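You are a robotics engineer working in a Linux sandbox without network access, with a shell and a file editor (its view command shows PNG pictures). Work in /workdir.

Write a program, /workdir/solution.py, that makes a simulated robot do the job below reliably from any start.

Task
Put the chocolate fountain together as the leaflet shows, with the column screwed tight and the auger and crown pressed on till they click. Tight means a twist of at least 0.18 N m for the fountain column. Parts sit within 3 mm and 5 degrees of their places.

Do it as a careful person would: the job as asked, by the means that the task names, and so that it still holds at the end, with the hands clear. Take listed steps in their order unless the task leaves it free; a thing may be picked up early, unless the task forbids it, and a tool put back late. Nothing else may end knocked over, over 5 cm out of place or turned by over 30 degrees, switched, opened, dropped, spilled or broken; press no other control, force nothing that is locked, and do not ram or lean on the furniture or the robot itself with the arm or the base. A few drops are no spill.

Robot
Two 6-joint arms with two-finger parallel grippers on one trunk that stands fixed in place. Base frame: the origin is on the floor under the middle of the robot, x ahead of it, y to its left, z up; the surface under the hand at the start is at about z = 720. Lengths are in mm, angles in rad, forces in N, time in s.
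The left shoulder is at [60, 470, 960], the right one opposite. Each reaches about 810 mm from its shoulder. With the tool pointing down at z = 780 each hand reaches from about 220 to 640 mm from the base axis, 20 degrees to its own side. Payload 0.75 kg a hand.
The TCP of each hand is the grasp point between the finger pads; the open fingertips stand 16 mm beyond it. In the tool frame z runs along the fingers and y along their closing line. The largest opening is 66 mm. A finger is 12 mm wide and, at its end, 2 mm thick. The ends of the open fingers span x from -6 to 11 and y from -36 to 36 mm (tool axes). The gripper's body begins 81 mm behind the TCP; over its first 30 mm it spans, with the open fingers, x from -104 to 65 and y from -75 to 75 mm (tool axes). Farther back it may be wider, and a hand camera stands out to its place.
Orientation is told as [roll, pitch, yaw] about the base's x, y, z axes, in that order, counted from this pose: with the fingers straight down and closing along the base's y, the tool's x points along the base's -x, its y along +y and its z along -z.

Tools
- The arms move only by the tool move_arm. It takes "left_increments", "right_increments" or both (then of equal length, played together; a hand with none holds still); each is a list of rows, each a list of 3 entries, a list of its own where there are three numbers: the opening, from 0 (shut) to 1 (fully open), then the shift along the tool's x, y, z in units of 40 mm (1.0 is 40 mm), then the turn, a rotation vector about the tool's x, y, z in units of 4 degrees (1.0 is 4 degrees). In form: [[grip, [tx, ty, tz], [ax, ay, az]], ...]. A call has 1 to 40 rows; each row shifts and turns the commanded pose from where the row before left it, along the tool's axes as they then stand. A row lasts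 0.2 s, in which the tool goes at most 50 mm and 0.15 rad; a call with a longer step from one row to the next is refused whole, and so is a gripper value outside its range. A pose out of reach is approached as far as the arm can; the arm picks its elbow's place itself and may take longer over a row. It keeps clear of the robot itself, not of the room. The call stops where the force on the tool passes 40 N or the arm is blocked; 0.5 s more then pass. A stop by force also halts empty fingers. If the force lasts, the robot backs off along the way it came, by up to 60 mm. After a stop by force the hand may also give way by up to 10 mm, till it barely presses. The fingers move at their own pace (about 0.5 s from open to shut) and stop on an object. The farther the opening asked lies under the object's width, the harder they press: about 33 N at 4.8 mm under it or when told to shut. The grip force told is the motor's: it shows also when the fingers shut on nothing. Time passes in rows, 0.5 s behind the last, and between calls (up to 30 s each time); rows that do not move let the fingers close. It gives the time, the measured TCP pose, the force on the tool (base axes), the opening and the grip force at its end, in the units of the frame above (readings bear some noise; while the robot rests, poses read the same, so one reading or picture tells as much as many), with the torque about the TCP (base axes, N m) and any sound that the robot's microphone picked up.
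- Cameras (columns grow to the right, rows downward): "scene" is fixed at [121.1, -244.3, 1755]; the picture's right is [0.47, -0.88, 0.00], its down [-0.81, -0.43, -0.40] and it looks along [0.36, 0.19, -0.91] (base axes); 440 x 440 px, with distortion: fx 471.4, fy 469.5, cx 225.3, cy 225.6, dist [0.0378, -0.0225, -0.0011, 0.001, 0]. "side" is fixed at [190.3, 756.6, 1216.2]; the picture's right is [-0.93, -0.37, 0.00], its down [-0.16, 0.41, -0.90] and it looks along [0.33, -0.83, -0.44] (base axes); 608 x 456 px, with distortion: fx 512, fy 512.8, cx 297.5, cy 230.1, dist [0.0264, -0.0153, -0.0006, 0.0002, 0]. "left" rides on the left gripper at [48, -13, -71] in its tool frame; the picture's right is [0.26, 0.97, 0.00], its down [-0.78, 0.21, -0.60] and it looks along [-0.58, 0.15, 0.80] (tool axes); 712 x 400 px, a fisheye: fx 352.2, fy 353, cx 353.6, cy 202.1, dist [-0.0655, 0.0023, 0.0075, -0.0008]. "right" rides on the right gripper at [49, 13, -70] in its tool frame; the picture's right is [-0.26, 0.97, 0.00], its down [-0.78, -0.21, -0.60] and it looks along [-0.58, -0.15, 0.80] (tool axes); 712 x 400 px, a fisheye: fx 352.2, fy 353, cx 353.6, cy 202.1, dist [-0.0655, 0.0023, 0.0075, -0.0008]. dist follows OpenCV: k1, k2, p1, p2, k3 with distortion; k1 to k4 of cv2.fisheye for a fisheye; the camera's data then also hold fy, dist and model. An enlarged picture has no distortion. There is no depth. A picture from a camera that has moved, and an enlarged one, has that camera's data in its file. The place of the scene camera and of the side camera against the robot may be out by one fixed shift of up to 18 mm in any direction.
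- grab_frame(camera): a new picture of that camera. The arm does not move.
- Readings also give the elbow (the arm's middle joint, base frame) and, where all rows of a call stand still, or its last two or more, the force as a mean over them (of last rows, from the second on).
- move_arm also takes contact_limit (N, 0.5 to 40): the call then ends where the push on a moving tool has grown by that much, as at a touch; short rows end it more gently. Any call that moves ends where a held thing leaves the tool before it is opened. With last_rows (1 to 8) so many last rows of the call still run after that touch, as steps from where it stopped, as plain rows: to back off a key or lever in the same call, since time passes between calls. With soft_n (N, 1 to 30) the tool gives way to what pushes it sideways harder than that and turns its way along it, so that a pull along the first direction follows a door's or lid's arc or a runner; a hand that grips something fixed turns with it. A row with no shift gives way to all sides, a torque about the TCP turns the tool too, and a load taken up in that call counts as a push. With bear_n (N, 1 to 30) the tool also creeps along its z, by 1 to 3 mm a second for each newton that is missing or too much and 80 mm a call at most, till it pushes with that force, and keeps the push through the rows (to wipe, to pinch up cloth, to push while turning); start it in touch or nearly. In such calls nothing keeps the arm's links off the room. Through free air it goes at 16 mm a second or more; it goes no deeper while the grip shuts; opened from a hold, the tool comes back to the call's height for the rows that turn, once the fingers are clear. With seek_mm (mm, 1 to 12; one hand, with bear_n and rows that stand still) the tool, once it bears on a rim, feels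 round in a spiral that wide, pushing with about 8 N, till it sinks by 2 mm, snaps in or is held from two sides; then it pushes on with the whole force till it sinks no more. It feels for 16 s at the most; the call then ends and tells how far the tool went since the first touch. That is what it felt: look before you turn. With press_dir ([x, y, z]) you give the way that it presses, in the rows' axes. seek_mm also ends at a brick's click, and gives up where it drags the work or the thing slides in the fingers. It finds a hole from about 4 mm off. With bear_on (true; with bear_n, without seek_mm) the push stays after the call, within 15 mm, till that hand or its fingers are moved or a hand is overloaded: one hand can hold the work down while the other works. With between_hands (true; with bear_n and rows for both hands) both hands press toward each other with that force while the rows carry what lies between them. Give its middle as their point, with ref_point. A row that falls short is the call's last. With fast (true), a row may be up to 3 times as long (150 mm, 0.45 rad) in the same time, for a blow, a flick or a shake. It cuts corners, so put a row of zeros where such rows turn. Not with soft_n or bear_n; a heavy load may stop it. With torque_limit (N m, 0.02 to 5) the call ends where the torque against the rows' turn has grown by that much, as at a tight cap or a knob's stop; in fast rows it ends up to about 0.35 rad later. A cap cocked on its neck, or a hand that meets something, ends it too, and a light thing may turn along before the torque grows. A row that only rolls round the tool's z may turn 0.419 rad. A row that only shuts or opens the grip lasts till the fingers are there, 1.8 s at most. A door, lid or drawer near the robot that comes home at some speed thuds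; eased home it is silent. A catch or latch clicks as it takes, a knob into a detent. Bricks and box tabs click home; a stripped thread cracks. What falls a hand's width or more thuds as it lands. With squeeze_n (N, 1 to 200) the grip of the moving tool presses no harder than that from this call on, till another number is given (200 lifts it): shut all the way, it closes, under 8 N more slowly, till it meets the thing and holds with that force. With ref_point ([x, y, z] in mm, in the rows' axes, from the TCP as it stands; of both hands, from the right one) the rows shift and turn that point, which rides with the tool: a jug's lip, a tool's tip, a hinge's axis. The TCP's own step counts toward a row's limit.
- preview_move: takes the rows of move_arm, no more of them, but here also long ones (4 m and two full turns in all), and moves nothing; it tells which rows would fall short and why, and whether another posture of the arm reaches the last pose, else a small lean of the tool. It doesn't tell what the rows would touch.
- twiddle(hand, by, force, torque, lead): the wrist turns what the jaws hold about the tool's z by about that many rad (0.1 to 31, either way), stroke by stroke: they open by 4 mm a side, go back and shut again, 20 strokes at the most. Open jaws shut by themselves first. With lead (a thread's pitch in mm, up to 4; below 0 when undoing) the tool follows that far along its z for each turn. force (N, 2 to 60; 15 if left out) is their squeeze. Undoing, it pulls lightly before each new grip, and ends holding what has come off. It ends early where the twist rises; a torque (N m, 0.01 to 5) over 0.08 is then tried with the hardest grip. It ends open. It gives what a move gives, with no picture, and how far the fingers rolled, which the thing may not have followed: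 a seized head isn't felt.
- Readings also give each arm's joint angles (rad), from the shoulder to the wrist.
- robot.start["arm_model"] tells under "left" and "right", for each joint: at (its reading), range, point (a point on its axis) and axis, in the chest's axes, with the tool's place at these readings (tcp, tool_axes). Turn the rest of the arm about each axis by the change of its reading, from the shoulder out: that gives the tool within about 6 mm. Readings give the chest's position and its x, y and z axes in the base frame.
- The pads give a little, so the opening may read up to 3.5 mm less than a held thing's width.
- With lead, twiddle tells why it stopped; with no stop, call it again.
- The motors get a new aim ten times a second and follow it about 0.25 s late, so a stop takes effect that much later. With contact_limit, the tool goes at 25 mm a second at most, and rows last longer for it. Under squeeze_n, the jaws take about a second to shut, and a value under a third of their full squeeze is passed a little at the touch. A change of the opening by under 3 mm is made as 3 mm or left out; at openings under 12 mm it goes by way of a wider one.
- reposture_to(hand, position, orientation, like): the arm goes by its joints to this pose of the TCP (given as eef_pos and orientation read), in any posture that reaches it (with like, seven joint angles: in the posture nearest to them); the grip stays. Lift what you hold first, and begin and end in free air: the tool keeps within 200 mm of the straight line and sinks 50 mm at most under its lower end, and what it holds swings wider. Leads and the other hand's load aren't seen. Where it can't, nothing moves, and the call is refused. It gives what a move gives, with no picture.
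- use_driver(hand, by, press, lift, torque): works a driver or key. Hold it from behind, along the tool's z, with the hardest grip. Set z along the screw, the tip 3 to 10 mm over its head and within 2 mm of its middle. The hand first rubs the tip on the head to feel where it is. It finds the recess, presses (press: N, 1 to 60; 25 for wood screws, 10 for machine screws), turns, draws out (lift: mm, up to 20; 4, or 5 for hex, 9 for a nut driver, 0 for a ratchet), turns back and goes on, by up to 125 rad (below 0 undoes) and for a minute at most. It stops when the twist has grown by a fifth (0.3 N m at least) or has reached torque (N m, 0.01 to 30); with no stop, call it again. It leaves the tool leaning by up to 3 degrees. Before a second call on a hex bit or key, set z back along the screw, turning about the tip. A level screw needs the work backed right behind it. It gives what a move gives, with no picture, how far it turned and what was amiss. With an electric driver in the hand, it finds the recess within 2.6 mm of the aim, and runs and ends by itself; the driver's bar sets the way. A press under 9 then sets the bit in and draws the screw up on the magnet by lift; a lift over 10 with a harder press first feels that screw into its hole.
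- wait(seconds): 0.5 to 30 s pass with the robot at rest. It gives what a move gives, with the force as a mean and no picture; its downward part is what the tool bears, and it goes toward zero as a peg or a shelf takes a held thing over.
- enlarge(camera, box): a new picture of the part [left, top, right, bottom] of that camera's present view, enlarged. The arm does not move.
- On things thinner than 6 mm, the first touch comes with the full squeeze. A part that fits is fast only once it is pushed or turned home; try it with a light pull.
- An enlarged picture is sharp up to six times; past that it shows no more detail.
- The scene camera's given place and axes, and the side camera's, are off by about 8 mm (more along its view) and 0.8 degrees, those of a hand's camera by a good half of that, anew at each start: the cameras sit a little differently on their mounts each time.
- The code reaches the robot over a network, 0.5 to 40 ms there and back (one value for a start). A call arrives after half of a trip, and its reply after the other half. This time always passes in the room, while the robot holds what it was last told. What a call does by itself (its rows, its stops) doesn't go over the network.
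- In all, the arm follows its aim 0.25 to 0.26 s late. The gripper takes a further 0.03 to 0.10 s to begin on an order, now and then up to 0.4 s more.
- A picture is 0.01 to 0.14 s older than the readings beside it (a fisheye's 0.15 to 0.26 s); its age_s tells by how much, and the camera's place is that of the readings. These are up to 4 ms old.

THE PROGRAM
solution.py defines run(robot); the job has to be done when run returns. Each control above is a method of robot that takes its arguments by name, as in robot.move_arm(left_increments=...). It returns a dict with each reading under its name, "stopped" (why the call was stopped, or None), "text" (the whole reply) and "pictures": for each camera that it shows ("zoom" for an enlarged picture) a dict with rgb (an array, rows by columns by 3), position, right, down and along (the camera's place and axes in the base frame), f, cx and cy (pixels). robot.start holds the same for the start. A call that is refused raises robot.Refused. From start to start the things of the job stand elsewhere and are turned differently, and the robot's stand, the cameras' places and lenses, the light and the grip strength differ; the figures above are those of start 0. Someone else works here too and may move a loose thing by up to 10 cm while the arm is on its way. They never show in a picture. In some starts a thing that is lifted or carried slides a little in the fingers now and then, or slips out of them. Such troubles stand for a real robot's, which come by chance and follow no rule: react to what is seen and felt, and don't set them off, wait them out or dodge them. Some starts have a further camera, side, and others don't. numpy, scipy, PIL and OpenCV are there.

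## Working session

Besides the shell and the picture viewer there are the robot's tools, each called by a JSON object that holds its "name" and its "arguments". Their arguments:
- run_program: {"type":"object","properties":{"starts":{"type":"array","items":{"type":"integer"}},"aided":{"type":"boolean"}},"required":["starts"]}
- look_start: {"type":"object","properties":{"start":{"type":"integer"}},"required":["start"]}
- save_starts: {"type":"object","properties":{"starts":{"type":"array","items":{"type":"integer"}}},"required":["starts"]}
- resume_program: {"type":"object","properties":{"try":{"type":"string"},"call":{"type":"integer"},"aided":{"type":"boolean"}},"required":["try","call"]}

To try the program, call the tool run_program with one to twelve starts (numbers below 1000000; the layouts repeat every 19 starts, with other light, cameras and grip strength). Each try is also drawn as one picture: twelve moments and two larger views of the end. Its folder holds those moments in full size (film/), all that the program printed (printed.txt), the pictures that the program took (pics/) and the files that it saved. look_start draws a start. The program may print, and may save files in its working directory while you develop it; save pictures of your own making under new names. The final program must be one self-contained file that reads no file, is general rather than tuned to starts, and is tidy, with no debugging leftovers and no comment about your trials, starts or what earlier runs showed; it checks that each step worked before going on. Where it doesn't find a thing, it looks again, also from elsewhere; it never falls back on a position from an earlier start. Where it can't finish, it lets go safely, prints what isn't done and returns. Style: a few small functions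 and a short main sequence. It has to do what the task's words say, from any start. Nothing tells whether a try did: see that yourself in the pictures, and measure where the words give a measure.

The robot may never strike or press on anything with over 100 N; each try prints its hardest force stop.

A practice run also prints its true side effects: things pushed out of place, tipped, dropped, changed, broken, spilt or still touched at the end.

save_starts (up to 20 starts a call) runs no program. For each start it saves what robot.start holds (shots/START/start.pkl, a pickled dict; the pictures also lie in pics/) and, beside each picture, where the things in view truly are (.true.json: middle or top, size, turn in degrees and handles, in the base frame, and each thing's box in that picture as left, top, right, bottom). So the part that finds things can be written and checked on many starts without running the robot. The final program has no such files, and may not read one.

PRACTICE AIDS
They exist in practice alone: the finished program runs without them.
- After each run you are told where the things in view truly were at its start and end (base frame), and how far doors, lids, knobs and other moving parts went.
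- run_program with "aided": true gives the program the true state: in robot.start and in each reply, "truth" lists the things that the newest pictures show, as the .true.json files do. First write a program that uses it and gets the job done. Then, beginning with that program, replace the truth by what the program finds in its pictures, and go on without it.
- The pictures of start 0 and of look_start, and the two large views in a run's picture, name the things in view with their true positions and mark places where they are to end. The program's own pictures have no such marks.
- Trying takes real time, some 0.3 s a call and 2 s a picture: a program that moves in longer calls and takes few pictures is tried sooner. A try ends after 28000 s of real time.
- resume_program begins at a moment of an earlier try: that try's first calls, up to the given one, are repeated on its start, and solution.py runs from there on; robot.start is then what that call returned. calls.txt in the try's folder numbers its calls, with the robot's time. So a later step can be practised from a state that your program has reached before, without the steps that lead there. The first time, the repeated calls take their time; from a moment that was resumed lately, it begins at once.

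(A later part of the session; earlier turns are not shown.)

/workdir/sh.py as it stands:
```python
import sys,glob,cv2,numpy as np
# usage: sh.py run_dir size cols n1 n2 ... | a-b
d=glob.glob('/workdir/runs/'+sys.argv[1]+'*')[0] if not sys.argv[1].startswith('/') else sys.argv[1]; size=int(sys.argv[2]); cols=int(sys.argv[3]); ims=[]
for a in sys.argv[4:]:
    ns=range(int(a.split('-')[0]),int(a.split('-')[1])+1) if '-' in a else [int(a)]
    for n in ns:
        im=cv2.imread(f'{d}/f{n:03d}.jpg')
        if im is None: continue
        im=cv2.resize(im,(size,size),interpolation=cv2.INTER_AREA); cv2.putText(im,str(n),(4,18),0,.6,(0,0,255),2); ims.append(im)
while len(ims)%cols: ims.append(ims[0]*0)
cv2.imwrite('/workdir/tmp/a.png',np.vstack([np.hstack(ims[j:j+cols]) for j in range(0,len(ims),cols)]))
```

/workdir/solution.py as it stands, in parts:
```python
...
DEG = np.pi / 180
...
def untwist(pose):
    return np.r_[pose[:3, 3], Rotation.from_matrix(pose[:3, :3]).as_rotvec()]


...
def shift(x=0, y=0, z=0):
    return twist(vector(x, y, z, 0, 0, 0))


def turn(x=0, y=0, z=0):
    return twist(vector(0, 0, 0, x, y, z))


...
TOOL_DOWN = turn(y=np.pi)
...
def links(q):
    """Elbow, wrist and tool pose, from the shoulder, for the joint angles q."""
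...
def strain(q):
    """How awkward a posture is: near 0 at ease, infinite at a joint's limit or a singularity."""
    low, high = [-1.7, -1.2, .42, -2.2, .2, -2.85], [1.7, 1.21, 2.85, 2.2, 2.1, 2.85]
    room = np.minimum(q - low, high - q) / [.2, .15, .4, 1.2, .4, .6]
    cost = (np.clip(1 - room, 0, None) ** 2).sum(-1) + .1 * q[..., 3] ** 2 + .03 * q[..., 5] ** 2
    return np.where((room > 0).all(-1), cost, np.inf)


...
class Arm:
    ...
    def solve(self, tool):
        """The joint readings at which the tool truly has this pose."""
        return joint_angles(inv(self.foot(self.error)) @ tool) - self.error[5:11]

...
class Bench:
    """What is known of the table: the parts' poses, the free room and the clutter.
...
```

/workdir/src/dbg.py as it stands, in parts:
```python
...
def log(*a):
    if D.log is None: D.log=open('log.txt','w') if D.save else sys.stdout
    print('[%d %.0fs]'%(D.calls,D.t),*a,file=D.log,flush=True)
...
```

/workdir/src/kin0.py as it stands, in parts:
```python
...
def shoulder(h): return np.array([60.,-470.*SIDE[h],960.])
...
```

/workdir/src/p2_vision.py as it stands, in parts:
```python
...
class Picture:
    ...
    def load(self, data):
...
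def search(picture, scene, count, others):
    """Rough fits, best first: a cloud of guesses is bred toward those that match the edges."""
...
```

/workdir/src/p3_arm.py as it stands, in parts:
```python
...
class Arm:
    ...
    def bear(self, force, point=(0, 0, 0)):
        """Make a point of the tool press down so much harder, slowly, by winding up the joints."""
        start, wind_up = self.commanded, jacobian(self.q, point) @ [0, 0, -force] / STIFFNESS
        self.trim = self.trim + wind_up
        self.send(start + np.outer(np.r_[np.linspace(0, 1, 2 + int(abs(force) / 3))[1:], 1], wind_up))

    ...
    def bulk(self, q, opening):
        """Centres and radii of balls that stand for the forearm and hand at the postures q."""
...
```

View /workdir/tmp/a.png

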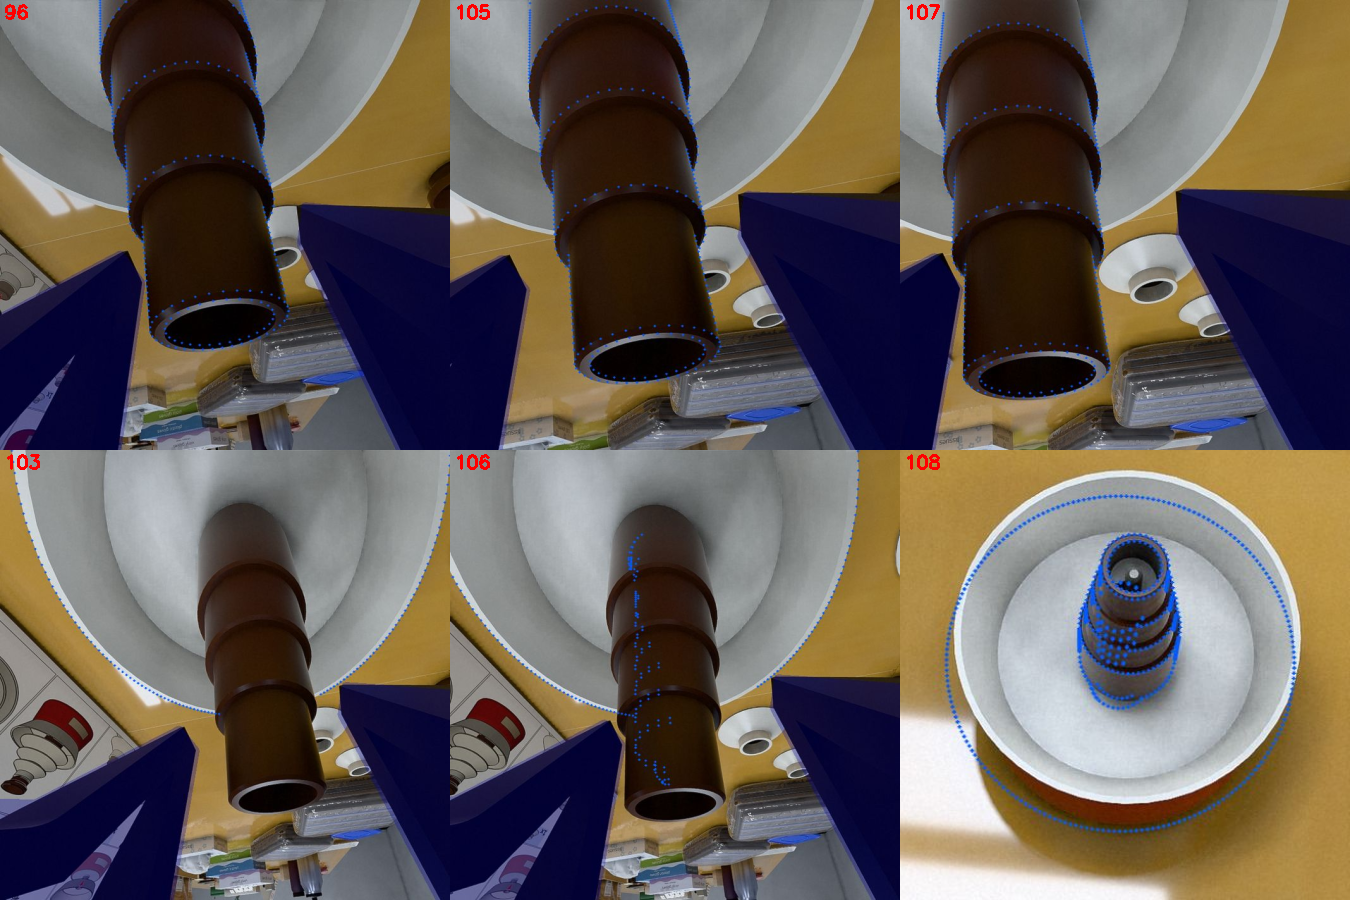

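```bash
cd /workdir; f(){ ./lg 022_start$1 . 4000 | grep -v -E "sink|CHECK" | grep -B$3 -A$4 -m1 "$2" | cut -c1-170; echo; }; f 39 "MISHAP reach_for" 3 6; f 40 "MISHAP reach_for" 3 6; f 45 "MISHAP reach_for" 4 12; ./lg 022_start40 . 4000 | grep -E "PLAN column|held column|sunk column|FITTED col|survey lost \[.+\]" | cut -c1-150;  ./lg 022_start41 . 4000 | grep -E "PLAN|held|hover auger|passed auger|FITTED|survey lost \[.+\]" | cut -c1-150
```

```text
[614 763s] survey lost []
[614 763s] PLAN small tier left 1.95 False tilt 15 w 39
[617 774s] fit 182 small m=0.04 z=0.3 [-0.8 -0.5 -0.2 -0.1 0.1 0.]
[617 774s] MISHAP reach_for the small tier is not where it was
[620 783s] fit 183 base+basin+auger+column+large+middle m=0.92 z=0.4 [-0. 0.1 0.3 0. 0. 0.]
[621 783s] fit 184 small m=0.05 z=0.1 [-0.3 -0.2 -0. -0.1 -0.1 -0.]
[622 783s] fit 185 crown m=0.88 z=0.0 [-0. -0. 0. -0. -0. 0.]
[624 783s] fit 186 small m=0.25 z=0.7 [-0.7 1. -0.4 -1.1 -0.2 -0.]
[625 783s] fit 187 small m=0.98 z=1.1 [-2.3 -2.7 1.4 0. -0. -0.]
[625 783s] survey lost []

[942 1079s] survey lost []
[942 1079s] PLAN small tier left 0.68 True tilt 15 w 39
[945 1089s] fit 307 small m=0.01 z=0.6 [-2.1 -0.8 -0. -0. 0.1 0.]
[945 1089s] MISHAP reach_for the small tier is not where it was
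[948 1098s] fit 308 base+basin+auger+column+large+middle m=0.68 z=0.2 [0. 0. -0.1 -0. -0. -0.]
[949 1098s] fit 309 small m=0.02 z=0.6 [-2.4 0.2 -0.2 0. 0. -0.]
[950 1098s] fit 310 crown m=0.98 z=0.0 [0. -0. -0. 0. 0. -0.]
[952 1098s] fit 311 small m=0.23 z=0.6 [-1.6 -1.4 -0.2 0.2 -0.3 -0.]
[953 1098s] fit 312 small m=0.99 z=1.0 [-3.3 -2.1 0. -0. 0.1 -0.]
[953 1098s] survey lost []

[195 300s] fit 82 column m=0.63 z=2.9 [0.6 10.9 0.4 -1.9 -0. 0.]
[196 300s] survey lost []
[196 300s] PLAN column right 0.55 True tilt 50 w 42
[199 309s] fit 83 column m=0.56 z=3.2 [-12.2 2.9 -1.2 0.8 -0. -1.6]
[199 309s] MISHAP reach_for the column is not where it was
[202 317s] fit 84 base+basin+auger m=0.86 z=0.5 [-0. -0. -0.1 -0. -0. 0.]
[203 317s] fit 85 large m=0.95 z=0.0 [-0. -0. 0. -0. 0. -0.]
[204 317s] fit 86 middle m=0.99 z=0.0 [0. -0. 0. 0. -0. 0.]
[205 317s] fit 87 small m=1.00 z=0.0 [0. 0. 0. 0. -0. -0.]
[206 317s] fit 88 crown m=0.96 z=0.1 [0. -0. 0.1 -0. 0. -0.]
[207 317s] fit 89 column m=0.65 z=0.3 [0.1 0.1 0.4 -0.5 -0. 0.]
[208 317s] survey lost []
[208 317s] PLAN column right 0.56 True tilt 50 w 42
[211 326s] fit 90 column m=0.58 z=3.3 [-12.4 2.6 -1.2 1. -0. -1.7]
[211 326s] MISHAP reach_for the column is not where it was
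[214 334s] fit 91 base+basin+auger m=0.87 z=0.4 [-0. -0. -0.1 -0. -0. 0.]
[215 334s] fit 92 large m=0.95 z=0.0 [-0. 0. -0. 0. 0. 0.]

[50 112s] PLAN column right 1.27 True tilt 80 w 36
[233 302s] PLAN column right 1.23 True tilt 80 w 36
[244 323s] held column [-3.6 2. 2. 1.1 3.1 -0.2] 34.8 32.7
[268 352s] sunk column [0.7 -0.3 -0.1]
[327 395s] sunk column [3. 0.8 14.9]
[334 402s] FITTED column False [1.6 3.3 6.6] 0.1 [0. 0. 6.] 0
[343 412s] PLAN column left 0.74 True tilt 50 w 42
[354 438s] held column [-0.6 -0.3 -0.2 -0.1 0.4 0.8] 41.3 32.8
[373 454s] sunk column [-0. 0.5 -1.6]
[405 478s] sunk column [0.4 -1.7 68.1]
[412 485s] FITTED column False [1.2 -0.9 68.3] 1.0 [0. 0. 6.] 0
[421 492s] PLAN column left 0.72 True tilt 50 w 42
[432 518s] held column [-0.9 -0.3 -0.1 -0.1 0.6 0.3] 40.8 32.7
[450 533s] sunk column [-0.8 0.7 -2.8]
[464 543s] sunk column [0.6 -1.2 101.6]
[471 551s] FITTED column False [1.1 -0.4 102.] 0.6 [0. 0. 6.] 0
[480 558s] PLAN column left 0.73 True tilt 50 w 42
[491 584s] held column [-0.7 -0.5 0.6 -0.3 0.8 -0.2] 40.5 32.8
[509 599s] sunk column [-0.4 -0.2 -0.3]
[522 609s] sunk column [1.2 -0. 102.5]
[529 616s] FITTED column False [1.5 -0.2 102.9] 0.6 [0. 0. 6.] 0
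[539 624s] PLAN column left 0.73 True tilt 50 w 42
[550 650s] held column [-1.4 -0.4 0.9 -0.3 0.7 -0.4] 41.0 32.7
[568 665s] sunk column [-0.4 -0.6 -0.3]
[631 711s] sunk column [0.7 -0.7 7.]
[638 718s] FITTED column False [1.3 2.2 6.9] 0.2 [0. 0. 6.] 0
[49 112s] PLAN basin left 0.83 True tilt 26 w 3
[49 112s] PLAN auger right 1.28 False tilt 15 w 21
[49 112s] PLAN column right 2.24 False tilt 50 w 42
[49 112s] PLAN large tier left 0.61 True tilt 0 w 51
[49 112s] PLAN middle tier left 0.65 True tilt 0 w 45
[49 112s] PLAN small tier right inf True tilt 52 w 39
[60 148s] held small tier [-0.9 0.1 0. -0.2 0. 0.2] 38.0 25.0
[84 174s] PLAN crown left 0.05 True tilt 0 w 50.8
[94 180s] PLAN basin left 0.92 True tilt 26 w 3
[106 204s] held basin [-6.6 -1.3 0.1 -0.2 -0.8 0.1] 2.9 25.2
[150 244s] FITTED basin True [1.4 -0.5 -0.4] 0.6 [1. -1. 0.] 0
[160 253s] PLAN auger right 1.28 False tilt 15 w 21
[171 277s] held auger [1.5 0.3 0.8 0.3 -0.2 -0.1] 19.7 24.6
[190 298s] PLAN auger left 0.0 True tilt 0 w 21
[201 321s] held auger [2.4 -0.6 -23.8 -0.4 -0.2 0.2] 19.4 24.9
[205 328s] hover auger 32 [7. 0. 47.] 0
[225 342s] passed auger 14 [1. 0. 10.] 0
[244 361s] FITTED auger True [0.2 0.3 -0.5] 0.0 [0. 0. 0.] 0
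[253 369s] PLAN column right 2.3 False tilt 50 w 42
[264 398s] held column [-1.6 0.2 -0.6 0.2 -0.1 0.1] 40.6 25.1
[299 437s] PLAN column left 0.54 True tilt 50 w 42
[310 460s] held column [1.2 -0.2 0.2 -0.4 -0.5 0.1] 41.2 24.9
[403 534s] FITTED column True [-0. 0.1 4.8] 0.1 [0. 0. 6.] 0
[585 754s] PLAN large tier left 0.62 True tilt 0 w 51
[596 773s] held large tier [4.1 0.1 0.1 -0.2 -1. -0.5] 49.0 24.5
[658 828s] FITTED large tier True [-0.1 0.1 -0.2] 0.1 [-1. 0. -0.] 0
[665 836s] PLAN middle tier left 0.65 True tilt 0 w 45
[676 855s] held middle tier [1. 0.2 -0.7 0. -0.1 -0.3] 43.8 25.1
[745 915s] FITTED middle tier True [0.1 -0.4 -0.2] 0.1 [0. 0. -0.] 0
[751 923s] PLAN small tier left 0.67 True tilt 15 w 39
[770 957s] PLAN small tier left 0.67 True tilt 15 w 39
[789 992s] PLAN small tier left 0.67 True tilt 15 w 39
[807 1024s] PLAN small tier left 0.67 True tilt 15 w 39
[847 1044s] survey lost ['basin']
[853 1078s] PLAN small tier left 0.67 True tilt 15 w 39
[864 1086s] PLAN small tier left 0.67 True tilt 15 w 39
[875 1094s] PLAN small tier left 0.67 True tilt 15 w 39
```

```bash
cd /workdir; cat sk; ./lg 022_start40 "^.318 " 36 | cut -c1-130; ./sk 022_start40 395 406;  ./sk 022_start40 452 465;  ./sk 022_start40 511 523; python3 sh.py 022_start45 450 3 82 83 89
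```

```text
#!/usr/bin/env python3
# sk RUN from to : sink traces, transposed
import sys,re,glob,numpy as np
rows=[]
for l in open(glob.glob(f'/workdir/runs/{sys.argv[1]}*/log.txt')[0]):
    m=re.match(r'\[(\d+) ',l)
    if not m or not int(sys.argv[2])<=int(m[1])<=int(sys.argv[3]): continue
    if 'sink' in l: rows.append([float(x) for x in re.findall(r'-?\d+\.\d*',l.split('sink')[1])])
    elif rows:
        for n,c in zip(('rad','tan','z','lag','Fz'),np.array(rows).T): print(n,*('%g'%(v if n!='Fz' else round(v)) for v in c))
        rows=[]; print(l[:30])
[318 389s] sink [-1.2 -1.8 21. 6.4] 5.3
[319 389s] sink [-0.9 -1.8 18.2 5.7] 3.7
[320 390s] sink [-0.8 -1.8 17.4 6.9] 5.3
[321 391s] sink [-0.5 -1.7 15.5 7.] 5.3
[322 392s] sink [-0. -1.7 15.6 9.] 5.2
[323 392s] sink [0.8 -2. 15.1 10.5] 6.2
[324 393s] sink [2. -2.1 15. 12.4] 7.5
[325 394s] sink [2.1 -2.2 14.9 14.3] 9.1
[326 394s] sink [2.2 -2.3 14.8 16.2] 9.4
[327 395s] sink [2.2 -2.2 14.9 10.3] 4.0
[327 395s] sunk column [3. 0.8 14.9]
[329 398s] >> {'right hand out of reach,approached as far as the arm can': "row 5 (row 5: the arm would meet the robot's body; sho
[332 400s] fit 118 base+basin+auger m=1.00 z=0.7 [-0.1 -2. -0.1 0. -0. -0.]
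[332 400s] fit 119 base m=0.00 z=0.0 [0. 0. 0. 0. 0. 0.]
[334 402s] fit 120 column m=0.87 z=4.3 [0.3 0.9 -8.9 -0.3 1.4 0.]
[334 402s] FITTED column False [1.6 3.3 6.6] 0.1 [0. 0. 6.] 0
[337 412s] fit 121 base+basin+auger m=0.87 z=0.3 [0.2 -0.3 0.2 0. -0. 0.]
[338 412s] fit 122 large m=0.99 z=0.0 [0. 0. -0. 0. -0. 0.]
[339 412s] fit 123 middle m=0.99 z=0.0 [-0. -0. 0. 0. 0. 0.]
[340 412s] fit 124 small m=1.00 z=0.0 [-0. 0. -0. -0. 0. 0.]
[341 412s] fit 125 crown m=0.98 z=0.1 [-0. -0. 0.1 0. 0. -0.]
[342 412s] fit 126 column m=0.85 z=0.2 [0.2 -0.4 0.2 -0.1 0.3 0.]
[343 412s] survey lost []
[343 412s] PLAN column left 0.74 True tilt 50 w 42
[346 422s] fit 127 column m=0.88 z=0.1 [-0.2 0.3 0.2 -0. -0. -0.]
[354 438s] fit 128 column m=0.84 z=0.3 [0.3 -0.3 -0.1 -0.3 -0.4 0.2]
[354 438s] fit 129 column m=0.83 z=0.3 [0.3 -0.3 -0.1 -0.3 -0.4 0.2]
[354 438s] fit 130 column m=0.83 z=0.3 [0.3 -0.3 -0.1 -0.3 -0.4 0.2]
[354 438s] held column [-0.6 -0.3 -0.2 -0.1 0.4 0.8] 41.3 32.8
[358 443s] fit 131 column m=0.84 z=0.0 [-0. 0. -0. 0. 0. -0.]
[358 443s] fit 132 column m=0.84 z=0.0 [-0. 0. -0. 0. 0. -0.]
[358 443s] fit 133 column m=0.83 z=0.0 [-0. 0. 0. 0. 0. -0.]
[358 443s] hover column 138 [2. -5. 140.] 1
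[360 444s] fit 134 base+basin+auger m=1.00 z=0.1 [-0.4 0.1 -0.1 -0. -0. 0.]
[360 444s] fit 135 base m=0.00 z=0.0 [0. 0. 0. 0. 0. 0.]
[360 444s] sink [3.4 1.7 24.8 5.4] 1.2
rad -0.4 -0.1 0 -0.1 0.1 0.7 1.6 2.2 1.9 1.7 1.6
tan 0.7 0.5 0.4 0.4 0.4 0.2 -0.4 -1.1 -1 -0.6 -0.7
z 74.2 73.8 73 70.9 68.6 68.4 68.5 68.5 68.2 68.2 68.1
lag 5.5 7.1 8.2 8.2 7.9 9.6 11.7 13.6 15.2 17.1 11
Fz 5 6 7 8 6 9 12 14 15 15 11
[405 478s] sunk column [ 0.4 -
rad -0.9 0.6 1.1 1.4 1.5 0.7 1.2 0.9 1 1.1 1.3 1.5 1.3
tan -0.3 0.1 0.6 0.3 0.4 0 -0 0.7 0.8 0.9 0.6 0 -0.2
z 112.6 112.3 110.1 108.9 107.2 104.2 103.3 102.4 102.4 102.3 102.1 102.1 101.6
lag 1.4 3.2 3 3.8 4.1 3 4.1 5.2 7.1 9 10.8 12.7 6.2
Fz 1 3 3 2 3 4 4 4 6 8 10 11 6
[464 543s] sunk column [  0.6 
rad -0.3 -0.7 -0.2 0.1 0.1 0.2 0.8 0.9 0.7 0.8 0.9 0.7
tan -0.6 0.2 0.6 0.6 0.5 0.6 0.8 0.9 0.8 0.8 0.9 1
z 114.7 112.7 110.9 109.4 106.8 104.2 103.2 102.8 102.7 102.6 102.6 102.5
lag 4.2 4.2 4.4 4.9 4.3 3.7 4.7 6.2 8.1 10 11.9 5.8
Fz 4 3 3 4 3 2 3 6 8 9 11 5
[522 609s] sunk column [  1.2 
```

View /workdir/tmp/a.png

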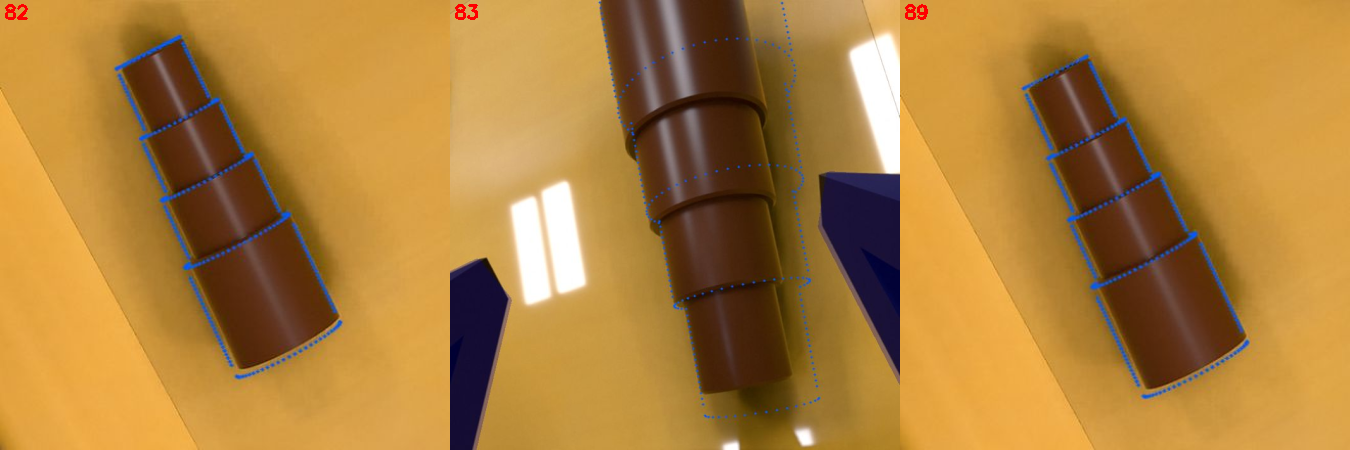

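```bash
cd /workdir; ./lg 022_start45 . 4000 | grep -E "fit [0-9]+ column" | head -12 | cut -c1-120; ./lg 022_start40 . 4000 | grep -E "fit [0-9]+ base|FITTED|hover|passed" | sed -n 14,42p | cut -c1-120;  ./lg 022_start41 "^.798 " 12 | cut -c1-150
```

```text
[10 12s] fit 7 column m=0.75 z=1.9 [2.7 -7. -20.4 -0.3 -1.7 -2.9]
[57 124s] fit 29 column m=0.84 z=0.9 [-0. -0. -1.9 0. 0.2 -0.4]
[111 184s] fit 51 column m=0.85 z=0.7 [0.1 -0.3 -1.5 0. 0. 0.]
[166 250s] fit 72 column m=0.83 z=0.8 [-0.4 -2.7 -0.8 0. 0. 0.7]
[170 267s] fit 73 column m=0.78 z=1.8 [0.4 0.3 4. -0. -0.2 -0.]
[178 278s] fit 74 column m=0.77 z=1.3 [-0.4 -1.8 -0.4 -0.7 -0.7 1.]
[178 278s] fit 75 column m=0.77 z=1.3 [-0.4 -1.8 -0.5 -0.7 -0.7 1.]
[178 278s] fit 76 column m=0.77 z=1.3 [-0.4 -1.8 -0.5 -0.7 -0.7 1.]
[195 300s] fit 82 column m=0.63 z=2.9 [0.6 10.9 0.4 -1.9 -0. 0.]
[199 309s] fit 83 column m=0.56 z=3.2 [-12.2 2.9 -1.2 0.8 -0. -1.6]
[207 317s] fit 89 column m=0.65 z=0.3 [0.1 0.1 0.4 -0.5 -0. 0.]
[211 326s] fit 90 column m=0.58 z=3.3 [-12.4 2.6 -1.2 1. -0. -1.7]
[52 119s] fit 23 base m=0.96 z=0.2 [-0.1 -0. 0.2 -0.1 -0.3 -0.]
[79 153s] hover basin 34 [4. 3. 35.] 1
[81 155s] fit 41 base m=1.00 z=0.7 [0.2 0.6 -0.6 0. 0. -0.]
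[81 155s] fit 42 base m=0.99 z=0.7 [-0.2 0.1 0.1 -0. -0.1 0.]
[94 164s] passed basin 16 [1. 0. 10.] 1
[111 180s] fit 46 base m=0.89 z=0.8 [-0.6 0. 0.8 0. 0. 0.]
[111 180s] fit 47 base m=0.91 z=0.3 [-0.1 0. 0. 0. -0. -0.]
[113 181s] fit 48 base+basin m=0.39 z=1.9 [1.7 -0.3 -1.2 0. 0. 0.]
[113 181s] FITTED basin False [0.9 2.3 1.3] 1.6 [1. 1. 0.] 0
[116 191s] fit 49 base+basin m=0.69 z=1.4 [0.6 -2.1 -1.3 -0. 0. 0.]
[117 191s] fit 50 base+basin m=0.78 z=1.0 [0.1 0.1 -1. -0. 0. 0.]
[126 194s] fit 57 base+basin m=0.78 z=0.7 [0.1 0.1 -0.7 -0. 0. 0.]
[148 224s] hover auger 32 [3. 2. 33.] 1
[150 226s] fit 71 base+basin m=0.73 z=1.7 [-1.9 -0.9 1.5 0. 0. 0.]
[150 226s] fit 72 base m=0.62 z=1.0 [0. -0.5 -0.1 0. 0. 0.]
[164 238s] hover auger 32 [0. -2. 42.] 2
[166 240s] fit 79 base+basin m=0.72 z=0.3 [0.3 0.4 0.2 0. -0. 0.]
[166 240s] fit 80 base m=0.46 z=0.4 [-0.1 -0.1 -0. 0. -0. -0.]
[193 263s] hover auger 32 [-2. -1. 25.] 0
[195 265s] fit 90 base+basin m=0.79 z=0.3 [0.6 0.5 0.1 0. -0. -0.]
[195 265s] fit 91 base m=0.38 z=0.3 [-0.1 -0. -0. 0. -0. -0.]
[207 274s] passed auger 14 [-1. -1. 7.] 1
[224 292s] fit 95 base+basin m=0.84 z=0.3 [-0.3 -0.5 -0.2 0. -0. 0.]
[224 292s] fit 96 base m=0.30 z=0.2 [-0. -0.1 0. 0. -0. 0.]
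[224 292s] FITTED auger True [0.3 0.5 0.2] 0.0 [0. 0. 0.] 0
[227 302s] fit 97 base+basin+auger m=0.71 z=0.8 [-0. -0.6 -0. -0. -0. -0.]
[253 341s] hover column 138 [3. -1. 137.] 0
[255 342s] fit 113 base+basin+auger m=0.57 z=0.5 [-0.1 0.4 -0.4 0. 0. -0.]
[255 342s] fit 114 base m=0.30 z=0.3 [0. 0.2 0. -0. 0. 0.]
[798 1014s] MISHAP take the fingers missed their hold
[802 1024s] >> {'left hand out of reach,approached as far as the arm can': 'row 22 (row 22: the arm is stretched; short by 12.0 mm and 0.017 rad)'}
[803 1024s] CHECKPOINT middle tier
[804 1024s] fit 215 base+basin+auger+column+large+middle m=0.92 z=0.1 [0. -0. -0. 0. 0. -0.]
[805 1024s] fit 216 small m=0.98 z=0.3 [-0.4 1. 0.4 0. -0.1 -0.]
[806 1024s] fit 217 crown m=0.94 z=0.0 [0. 0. -0.1 0. 0. 0.]
[807 1024s] survey lost []
[807 1024s] PLAN small tier left 0.67 True tilt 15 w 39
[808 1034s] >> {'left hand out of reach,approached as far as the arm can': "row 38 (row 38: the arm would meet the robot's body; short by 21.0 mm and 
[811 1037s] fit 218 small m=0.00 z=0.0 [0. 0. 0. 0. 0. 0.]
[811 1037s] MISHAP reach_for the small tier is not where it was
[812 1042s] >> {'left hand out of reach,approached as far as the arm can': 'row 23 (row 23: the arm is stretched; short by 21.0 mm and 0.035 rad)'}
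```

```bash
cd /workdir; ./sk 022_start45 178 192; python3 - <<'E'
import re,cv2,numpy as np
ims=[]
for s in range(38,46):
    L=[l for l in open(f'runs/022_start{s}/log.txt')]
    i=next(k for k,l in enumerate(L) if 'hover column' in l)
    out=[re.sub(r' +',' ',l.split(']',1)[1].split('+-')[0].strip()) for l in L[i:i+5]]
    print(s,[l.split('PLAN')[1].strip() for l in L[:i] if 'PLAN' in l][-1],'|',*out[:4])
    n=int(re.search(r'fit (\d+)',L[i+1])[1]); im=cv2.resize(cv2.imread(f'runs/022_start{s}/f{n:03d}.jpg'),(400,400)); cv2.putText(im,str(s),(4,18),0,.6,(0,0,255),2); ims.append(im)
cv2.imwrite('tmp/a.png',np.vstack([np.hstack(ims[:4]),np.hstack(ims[4:])]))
E
```

```text
rad -2.2 -1.1 -0.6 -0.3 0.1 1.2 -1
tan 0.6 0.7 0.7 0.6 0.6 0.5 0.4
z 29 28.8 28.4 28.4 27.8 27.8 27.8
lag -6.4 -4.5 -2.8 -0.8 0.7 2.7 -3.4
Fz -7 -6 -3 -2 0 3 -5
[185 288s] sunk column [-1.  -
38 column right 1.18 True tilt 60 w 42 | hover column 138 [ 3. 1. 136.] 1 fit 82 base+basin+auger m=0.92 z=0.4 [ 0.4 -0. -0.3 -0. -0. -0. ] fit 83 base m=0.00 z=0.0 [0. 0. 0. 0. 0. 0.] sink [ 2.3 -1.4 19.9 1.6] 2.5
39 column right 0.72 True tilt 50 w 42 | hover column 138 [ 1. -2. 138.] 1 fit 91 base+basin+auger m=0.92 z=0.9 [-0.7 -0.4 -0.3 -0. 0.1 -0. ] fit 92 base m=0.00 z=0.0 [0. 0. 0. 0. 0. 0.] sink [ 0.8 -2.8 21.4 1.3] 2.9
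40 column right 1.23 True tilt 80 w 36 | hover column 138 [ 3. -1. 137.] 0 fit 113 base+basin+auger m=0.57 z=0.5 [-0.1 0.4 -0.4 0. 0. -0. ] fit 114 base m=0.30 z=0.3 [ 0. 0.2 0. -0. 0. 0. ] sink [ 2.7 -3. 21.3 -0.2] 1.6
41 column left 0.54 True tilt 50 w 42 | hover column 138 [ 3. -5. 155.] 0 fit 116 base+basin+auger m=0.98 z=0.1 [-0. -0.3 0. -0. -0. 0. ] fit 117 base m=0.08 z=0.0 [ 0. -0. 0. -0. 0. -0.] sink [ 6.3 -2.4 38.4 32.1] 3.8
42 column right 0.62 True tilt 50 w 42 | hover column 138 [ 2. -1. 139.] 0 fit 106 base+basin+auger m=0.90 z=1.1 [-0.1 -0.4 0.3 0.1 -0. -0. ] fit 107 base m=0.00 z=0.0 [0. 0. 0. 0. 0. 0.] sink [ 1.3 -1.6 22.3 -17.3] 2.1
43 column right 1.08 True tilt 60 w 42 | hover column 138 [ 0. -1. 132.] 2 fit 80 base+basin+auger m=0.87 z=0.8 [-1.4 -1.1 -0.5 -0. 0. -0. ] fit 81 base m=0.00 z=0.0 [0. 0. 0. 0. 0. 0.] sink [ 0.3 -1.5 16.2 -2. ] 2.2
44 column right 0.64 True tilt 50 w 42 | hover column 138 [ 1. 1. 141.] 1 fit 105 base+basin+auger m=0.96 z=0.3 [-0.3 -0.5 0. -0. 0. 0. ] fit 106 base m=0.00 z=0.0 [0. 0. 0. 0. 0. 0.] sink [ 1.9 -1.2 24.5 1.9] 3.2
45 column right 0.58 True tilt 50 w 42 | hover column 138 [ 0. 1. 139.] 1 fit 106 base+basin+auger m=0.89 z=1.1 [ 0.6 -0.2 0.5 -0.1 0. 0. ] fit 107 base m=0.00 z=0.0 [0. 0. 0. 0. 0. 0.] sink [-0.7 2.4 22.8 1.7] 2.7
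```

View /workdir/tmp/a.png

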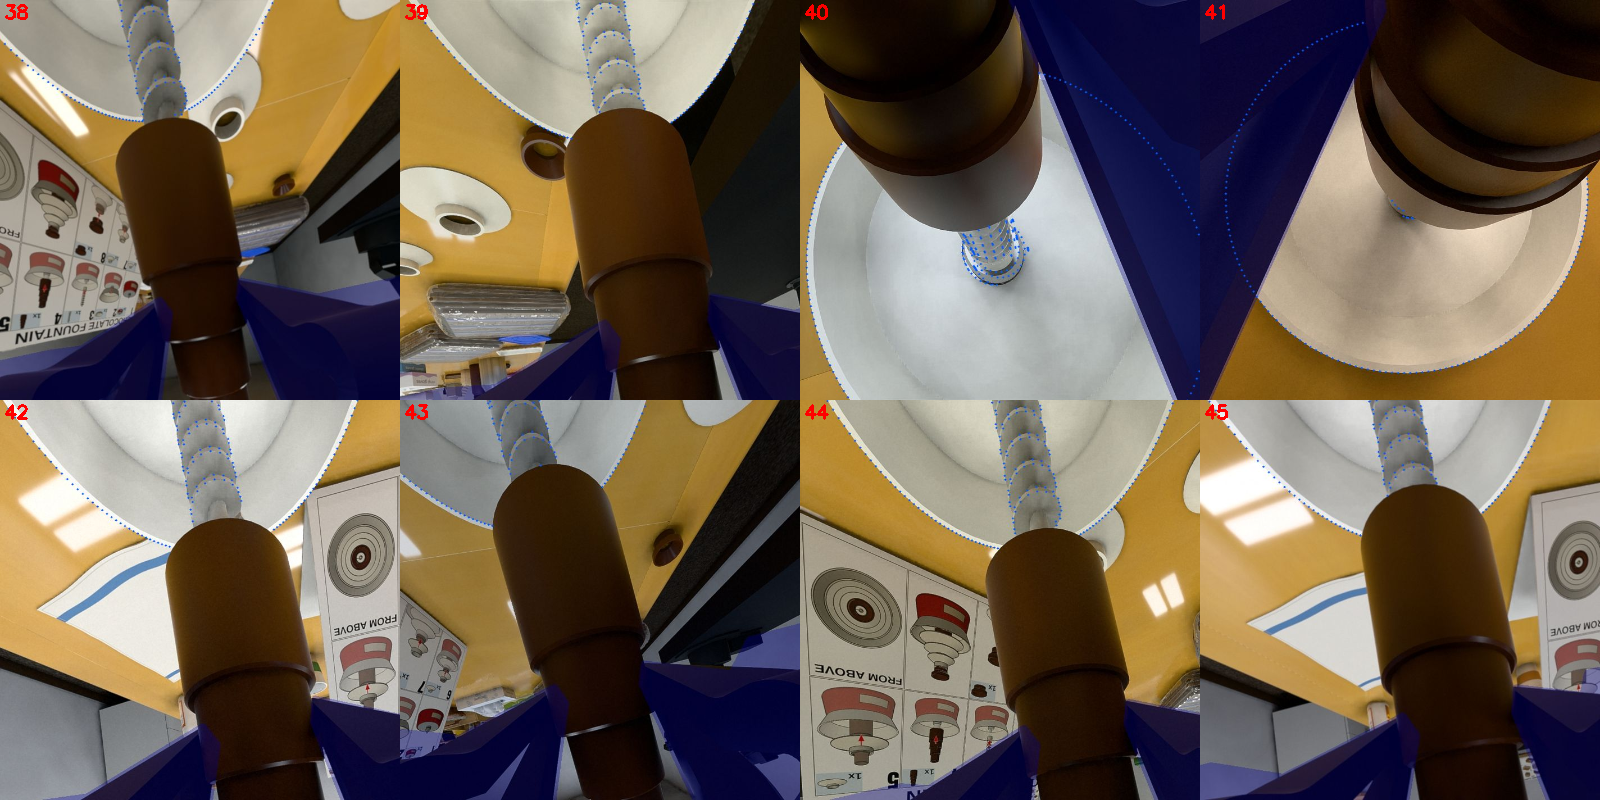

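```bash
cd /workdir
python3 -c "
import cv2
im=cv2.imread('runs/022_start41/film.png'); print(im.shape)
import glob
f=sorted(glob.glob('runs/022_start41/film/*'))
print(f)
im=cv2.imread(f[10]); print(im.shape); cv2.imwrite('tmp/a.png',im)
"
```

```text
(1000, 1280, 3)
['runs/022_start41/film/00_0s.png', 'runs/022_start41/film/01_38s.png', 'runs/022_start41/film/02_76s.png', 'runs/022_start41/film/03_136s.png', 'runs/022_start41/film/04_201s.png', 'runs/022_start41/film/05_281s.png', 'runs/022_start41/film/06_349s.png', 'runs/022_start41/film/07_489s.png', 'runs/022_start41/film/08_669s.png', 'runs/022_start41/film/09_825s.png', 'runs/022_start41/film/10_967s.png', 'runs/022_start41/film/11_1103s.png']
(400, 640, 3)
```

View /workdir/tmp/a.png

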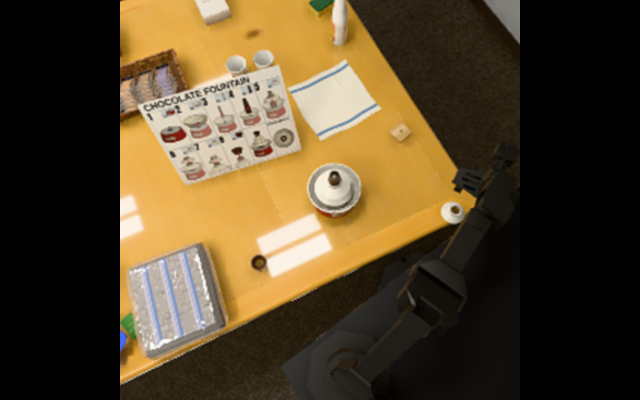

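```bash
cd /workdir; cat > src/e11.py <<'E'
import pickle
def run(robot):
    b=Bench(robot); out=[]; rng=np.random.default_rng(1); first=True
    for arm in b.arms:
        n=0
        while n<70:
            R=turn(z=rng.uniform(-np.pi,np.pi))@turn(y=rng.choice([0,15,-15,30,-30,50,-50,80,-80])*DEG)@TOOL_DOWN
            y,z=rng.uniform(-450,250)*arm.side,rng.uniform(740,950)
            A=shift(430,y,z)@R; B=shift(180,y,z)@R
            q=arm.solve(np.array([A,(A+B)/2,B]))
            if not np.isfinite(strain(q)).all() or np.ptp(q,axis=0).max()>1.3: continue
            n+=1
            poses=list(arm.shoulder@links(np.linspace(arm.q,q[0],9)[1:])[2])+[shift(x,y,z)@R for x in np.arange(420,179,-10)]
            rows=[];c=arm.command
            for p in poses:
                x=untwist(inv(c)@p); c=p; rows.append([1,(x[:3]/40).tolist(),(x[3:]/(4*DEG)).tolist()])
            try: r=robot.preview_move(**{arm.name+'_increments':rows})
            except robot.Refused as e: print(e); continue
            out.append((arm.name,poses,r['text']))
    pickle.dump(out,open('body.pkl','wb'))
E
cp solution.py tmp/sol_dev.py; ./mk p1_geometry p2_vision p3_arm p4_bench e11
```

```text
(no output)
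```

{"name": "run_program", "arguments": {"starts": [41], "aided": true}}

```text
start 41: the program ran to its end; ended at 3 s after 140 calls; force stops 0; side effects: none; picture: runs/023_start41/film.png
truly, at the start (base frame, mm): fountain base middle [507.0, 192.0, 765.0], turned -103.0 degrees; fountain basin middle [368.0, 3.0, 738.0], turned -125.0 degrees; large fountain tier middle [359.0, 280.0, 735.0], turned 172.0 degrees; middle fountain tier middle [580.0, 399.0, 735.0], turned -33.0 degrees; small fountain tier middle [640.0, 166.0, 735.0], turned 75.0 degrees; fountain auger middle [571.0, -144.0, 790.0], turned 96.0 degrees; fountain column middle [421.0, -176.0, 742.0], turned -110.0 degrees; fountain crown middle [463.0, 515.0, 732.0], turned 93.0 degrees; drying peg middle [571.0, -144.0, 733.0], turned 96.0 degrees
truly, at the end (base frame, mm): fountain base middle [507.0, 192.0, 765.0], turned -103.0 degrees; fountain basin middle [368.0, 3.0, 738.0], turned -125.0 degrees; large fountain tier middle [359.0, 280.0, 735.0], turned 172.0 degrees; middle fountain tier middle [580.0, 399.0, 735.0], turned -33.0 degrees; small fountain tier middle [640.0, 166.0, 735.0], turned 75.0 degrees; fountain auger middle [571.0, -144.0, 790.0], turned 96.0 degrees; fountain column middle [421.0, -176.0, 742.0], turned -110.0 degrees; fountain crown middle [463.0, 515.0, 732.0], turned 93.0 degrees; drying peg middle [571.0, -144.0, 733.0], turned 96.0 degrees
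```

```bash
cd /workdir; cat > t_body.py <<'E'
import re
for f in ('p1_geometry','p2_vision','p3_arm','p4_bench','dbg'): exec(open(f'/workdir/src/{f}.py').read())
class R: pass
r=R(); r.start=pickle.load(open('shots/3/start.pkl','rb')); b=Bench(r); A={a.name:a for a in b.arms}
out=pickle.load(open('runs/023_start41/body.pkl','rb'))
k=0
for n,poses,t in out:
    if 'body' in t:
        k+=1
        if k<3: print(t[:600])
print(k,len(out))
E
python3 t_body.py
```

```text
right hand would fall short: row 33 (row 33: the arm would meet the robot's body; short by 10.0 mm and 0.0 rad; no clear posture reaches the last pose from here; it does with the tool turned by [-0.14, 0.087, 0.192] rad about the base axes)
right hand would fall short: row 30, 31, 32, 33 (row 30: the arm would meet the robot's body; short by 9.0 mm and 0.0 rad; no clear posture reaches the last pose from here)
70 140
```

```bash
cd /workdir; cat >> t_body.py <<'E'
S=[]
for n,poses,t in out:
    a=A[n]; m=re.search(r'fall short: row ([\d, ]+)',t); bad=set(map(int,re.findall(r'\d+',m[1]))) if m else set()
    if m and 'body' not in t: continue
    if bad and min(bad)<=8: print('early',sorted(bad)[:3],[np.round(poses[min(bad)-1][:3,3])]); continue
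    for i in range(8,min(bad) if bad else 33):
        c,rad=a.bulk(a.solve(poses[i]),66.); S.append((c,i+1 in bad,poses[i]))
C=np.array([s[0] for s in S]); B=np.array([s[1] for s in S]); res=[]
for X in range(110,220,5):
    for Z in range(800,920,5):
        d=(np.hypot(np.clip(C[...,0]-X,0,None),np.clip(C[...,2]-Z,0,None))-rad).min(1)
        th=np.sort(d[B])[-1]; res.append(((d[~B]<=th).sum(),X,Z,round(th,1),np.percentile(d[B],[0,10,50,90]).round()))
for x in sorted(res,key=lambda x:x[0])[:6]: print(x)
E
python3 t_body.py | tail -n +4
```

```text
(np.int64(258), 130, 855, np.float64(39.4), array([-17.,   6.,  22.,  35.]))
(np.int64(259), 125, 850, np.float64(45.5), array([-17.,  11.,  28.,  40.]))
(np.int64(259), 140, 860, np.float64(29.4), array([-17.,  -4.,  12.,  25.]))
(np.int64(265), 115, 845, np.float64(55.6), array([-13.,  21.,  37.,  50.]))
(np.int64(267), 110, 845, np.float64(59.7), array([-13.,  26.,  42.,  55.]))
(np.int64(268), 120, 850, np.float64(49.4), array([-17.,  16.,  32.,  45.]))
```

```bash
cd /workdir; for s in 38 39 40 41 42 43 44 45; do echo == $s $(grep -m1 "held basin" runs/022_start$s/log.txt | awk '{print $NF}'); ./lg 022_start$s . 4000 | grep -E "\] bear|sunk (auger|crown)" | sed -E 's/^\[[^]]*\] //; s/bear //; s/\[[-0-9.]+,[-0-9.]+,/F/; s/\]//; s/False//' | tr '\n' ';'; echo; done;  for s in 38 39 40 41 42 43 44 45; do echo $s $(./lg 022_start$s . 4000 | grep -E "hover|passed" | awk '{print substr($3,1,1) substr($4,1,2)}' | tr '\n' ' '); done
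```

```text
== 38 33.4
sunk auger [-0.3 -0.3 -1.3;sunk auger [0.9 -0.2 -1.7;12 F11.9 786.4 ;6 F19.2 786.0 ;5 F19.9 785.5 True;-23 F-3.7 785.6 True;sunk crown [1.3 -3.2 0.3;sunk crown [-0.1 0.1 -2.9;sunk crown [0.3 0.5 0.6;12 F9.4 907.6 ;6 F16.6 906.6 True;-18 F-2.3 906.7 True;
== 39 32.9
sunk auger [0.4 0.3 -1.4;sunk auger [1. 0.2 -0.1;12 F20.8 796.1 True;-12 F11.5 796.0 True;sunk crown [0.2 0. -1.4;sunk crown [0. -0. 0.3;12 F15.4 908.1 ;6 F22.1 907.9 ;5 F22.7 907.2 True;-23 F3.3 907.0 True;
== 40 32.7
sunk auger [0. 0.3 -0.6;sunk auger [-0.6 -0.6 -1.4;sunk auger [-0.2 0. -2.;sunk auger [-0.1 1. 2.1;12 F10.6 797.2 ;6 F12.1 796.3 ;5 F16.8 795.3 True;-23 F-9.6 796.3 True;sunk crown [0.3 0.1 -1.8;sunk crown [0.1 -0.1 1.;12 F9 907.9 ;6 F13.1 907.7 ;5 F21.5 907.7 ;4 F25.3 906.5 True;-27 F-0.4 906.5 True;
== 41 25.2
sunk auger [0.3 0.2 28.2;sunk auger [0.5 0.1 -0.5;sunk auger [1.1 -0.8 0.2;12 F17.4 795.2 True;-12 F4.8 795.3 True;
== 42 32.7
sunk auger [0.8 1.1 -0.;sunk auger [2.3 1.2 2.5;12 F16.4 796.2 True;-12 F7.3 796.2 True;
== 43 33.1
sunk auger [-0.6 -0.5 -1.;sunk auger [-0. -0.8 -0.6;12 F6.7 797.1 ;6 F10.1 797.0 ;5 F20.3 796.8 ;4 F19.8 796.6 ;3 F28.6 795.5 True;-30 F-9.5 796.1 True;
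== 44 33.2
sunk auger [0.1 -0.2 -0.5;sunk auger [1.3 0.5 0.9;12 F16.6 796.5 ;6 F19.9 796.5 True;-18 F3.9 796.4 True;sunk crown [-0.8 -3.7 0.4;sunk crown [-0.6 0.1 -0.3;sunk crown [0.8 0.8 0.5;12 F10 908.1 ;6 F16 907.2 True;-18 F0 907.1 True;
== 45 33.1
sunk auger [0.2 -0. -1.7;sunk auger [2. 2.1 -0.1;12 F13.8 796.7 ;6 F23.7 795.6 True;-18 F5 795.8 True;
38 hba pba hau pau hco hco pco hla pla hla pla hmi pmi hmi pmi hsm psm hcr pcr
39 hba pba hau pau hco pco hla pla hla pla hmi pmi hmi pmi hsm psm hcr pcr
40 hba pba hau hau hau pau hco pco hco pco hco pco hco pco hco pco hla pla hla hla pla hmi pmi hmi pmi hsm psm hcr pcr
41 hba pba hau pau hco pco hla pla hla pla hmi pmi hmi pmi
42 hba pba hau pau hco pco
43 hba pba hau pau hco pco
44 hba pba hau pau hco pco hla pla hla pla hmi pmi hmi pmi hsm psm hcr pcr
45 hba pba hau pau hco pco
```

```bash
cd /workdir; ./lg 022_start38 . 4000 | grep -E "fit [0-9]+ auger|held auger|hover auger|passed auger" | cut -c1-110; for s in 38 39 40 41 42 43 44 45; do ./lg 022_start$s . 4000 | grep -E "sunk" | awk -v s=$s '{z=$NF; gsub("]","",z); if (z+0>5) print s,$0}'; done; python3 sh.py 022_start38 400 4 8 52 53 54
```

```text
[13 12s] fit 10 auger m=0.91 z=1.1 [0.4 5.6 7.4 -0.1 0.2 -0.]
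[60 119s] fit 32 auger m=0.90 z=0.5 [-0.2 0.2 0.4 0.4 0.3 -0.]
[114 178s] fit 54 auger m=0.91 z=0.4 [-0. 0.1 0.4 -0. 0. -0.]
[118 186s] fit 55 auger m=0.86 z=1.8 [-4. 4.8 1.9 -0.6 -0. 0.]
[126 198s] fit 56 auger m=0.81 z=1.3 [1.2 -0.4 2. 0. -0.1 0.3]
[126 198s] fit 57 auger m=0.82 z=0.9 [1.3 -0.4 2.1 0.1 -0.1 0.3]
[126 198s] fit 58 auger m=0.81 z=0.8 [1.3 -0.4 2.2 0.1 -0. 0.3]
[126 198s] held auger [-0.6 -0. 1.4 0.1 -0.1 0.] 19.2 33.3
[130 206s] fit 59 auger m=0.84 z=0.4 [0.2 -0. 0.3 0.1 0.2 0.]
[130 206s] fit 60 auger m=0.85 z=0.3 [0.2 0. 0.3 0. 0.3 0.]
[130 206s] fit 61 auger m=0.82 z=0.2 [-0.1 -0. -2. -0. 0. -0.]
[130 206s] hover auger 32 [2. 5. 46.] 1
[148 219s] fit 64 auger m=0.74 z=0.3 [-0.1 -0. -0.3 -0.1 -0.1 0.]
[148 219s] fit 65 auger m=0.86 z=0.2 [-0.1 -0.1 -1.5 0. -0.1 -0.]
[148 219s] fit 66 auger m=0.83 z=0.8 [-0.2 -0.1 8.4 -0. -0.1 -0.]
[148 219s] passed auger 14 [-1. 0. 18.] 1
38 [200 292s] sunk column [-0.2 0.9 5.6]
38 [284 355s] sunk column [0.7 1.1 7.3]
38 [682 857s] sunk small tier [0.9 -2.3 28.8]
39 [643 814s] sunk small tier [-0. -2.5 28.1]
40 [327 395s] sunk column [3. 0.8 14.9]
40 [405 478s] sunk column [0.4 -1.7 68.1]
40 [464 543s] sunk column [0.6 -1.2 101.6]
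40 [522 609s] sunk column [1.2 -0. 102.5]
40 [631 711s] sunk column [0.7 -0.7 7.]
41 [67 159s] sunk small tier [2.8 -1.9 51.6]
41 [178 286s] sunk auger [0.3 0.2 28.2]
42 [209 303s] sunk column [0.8 1.9 29.5]
42 [279 383s] sunk column [0.9 0. 83.3]
44 [197 300s] sunk column [-1.1 2.3 26.6]
45 [185 288s] sunk column [-1. -0.1 27.8]
```

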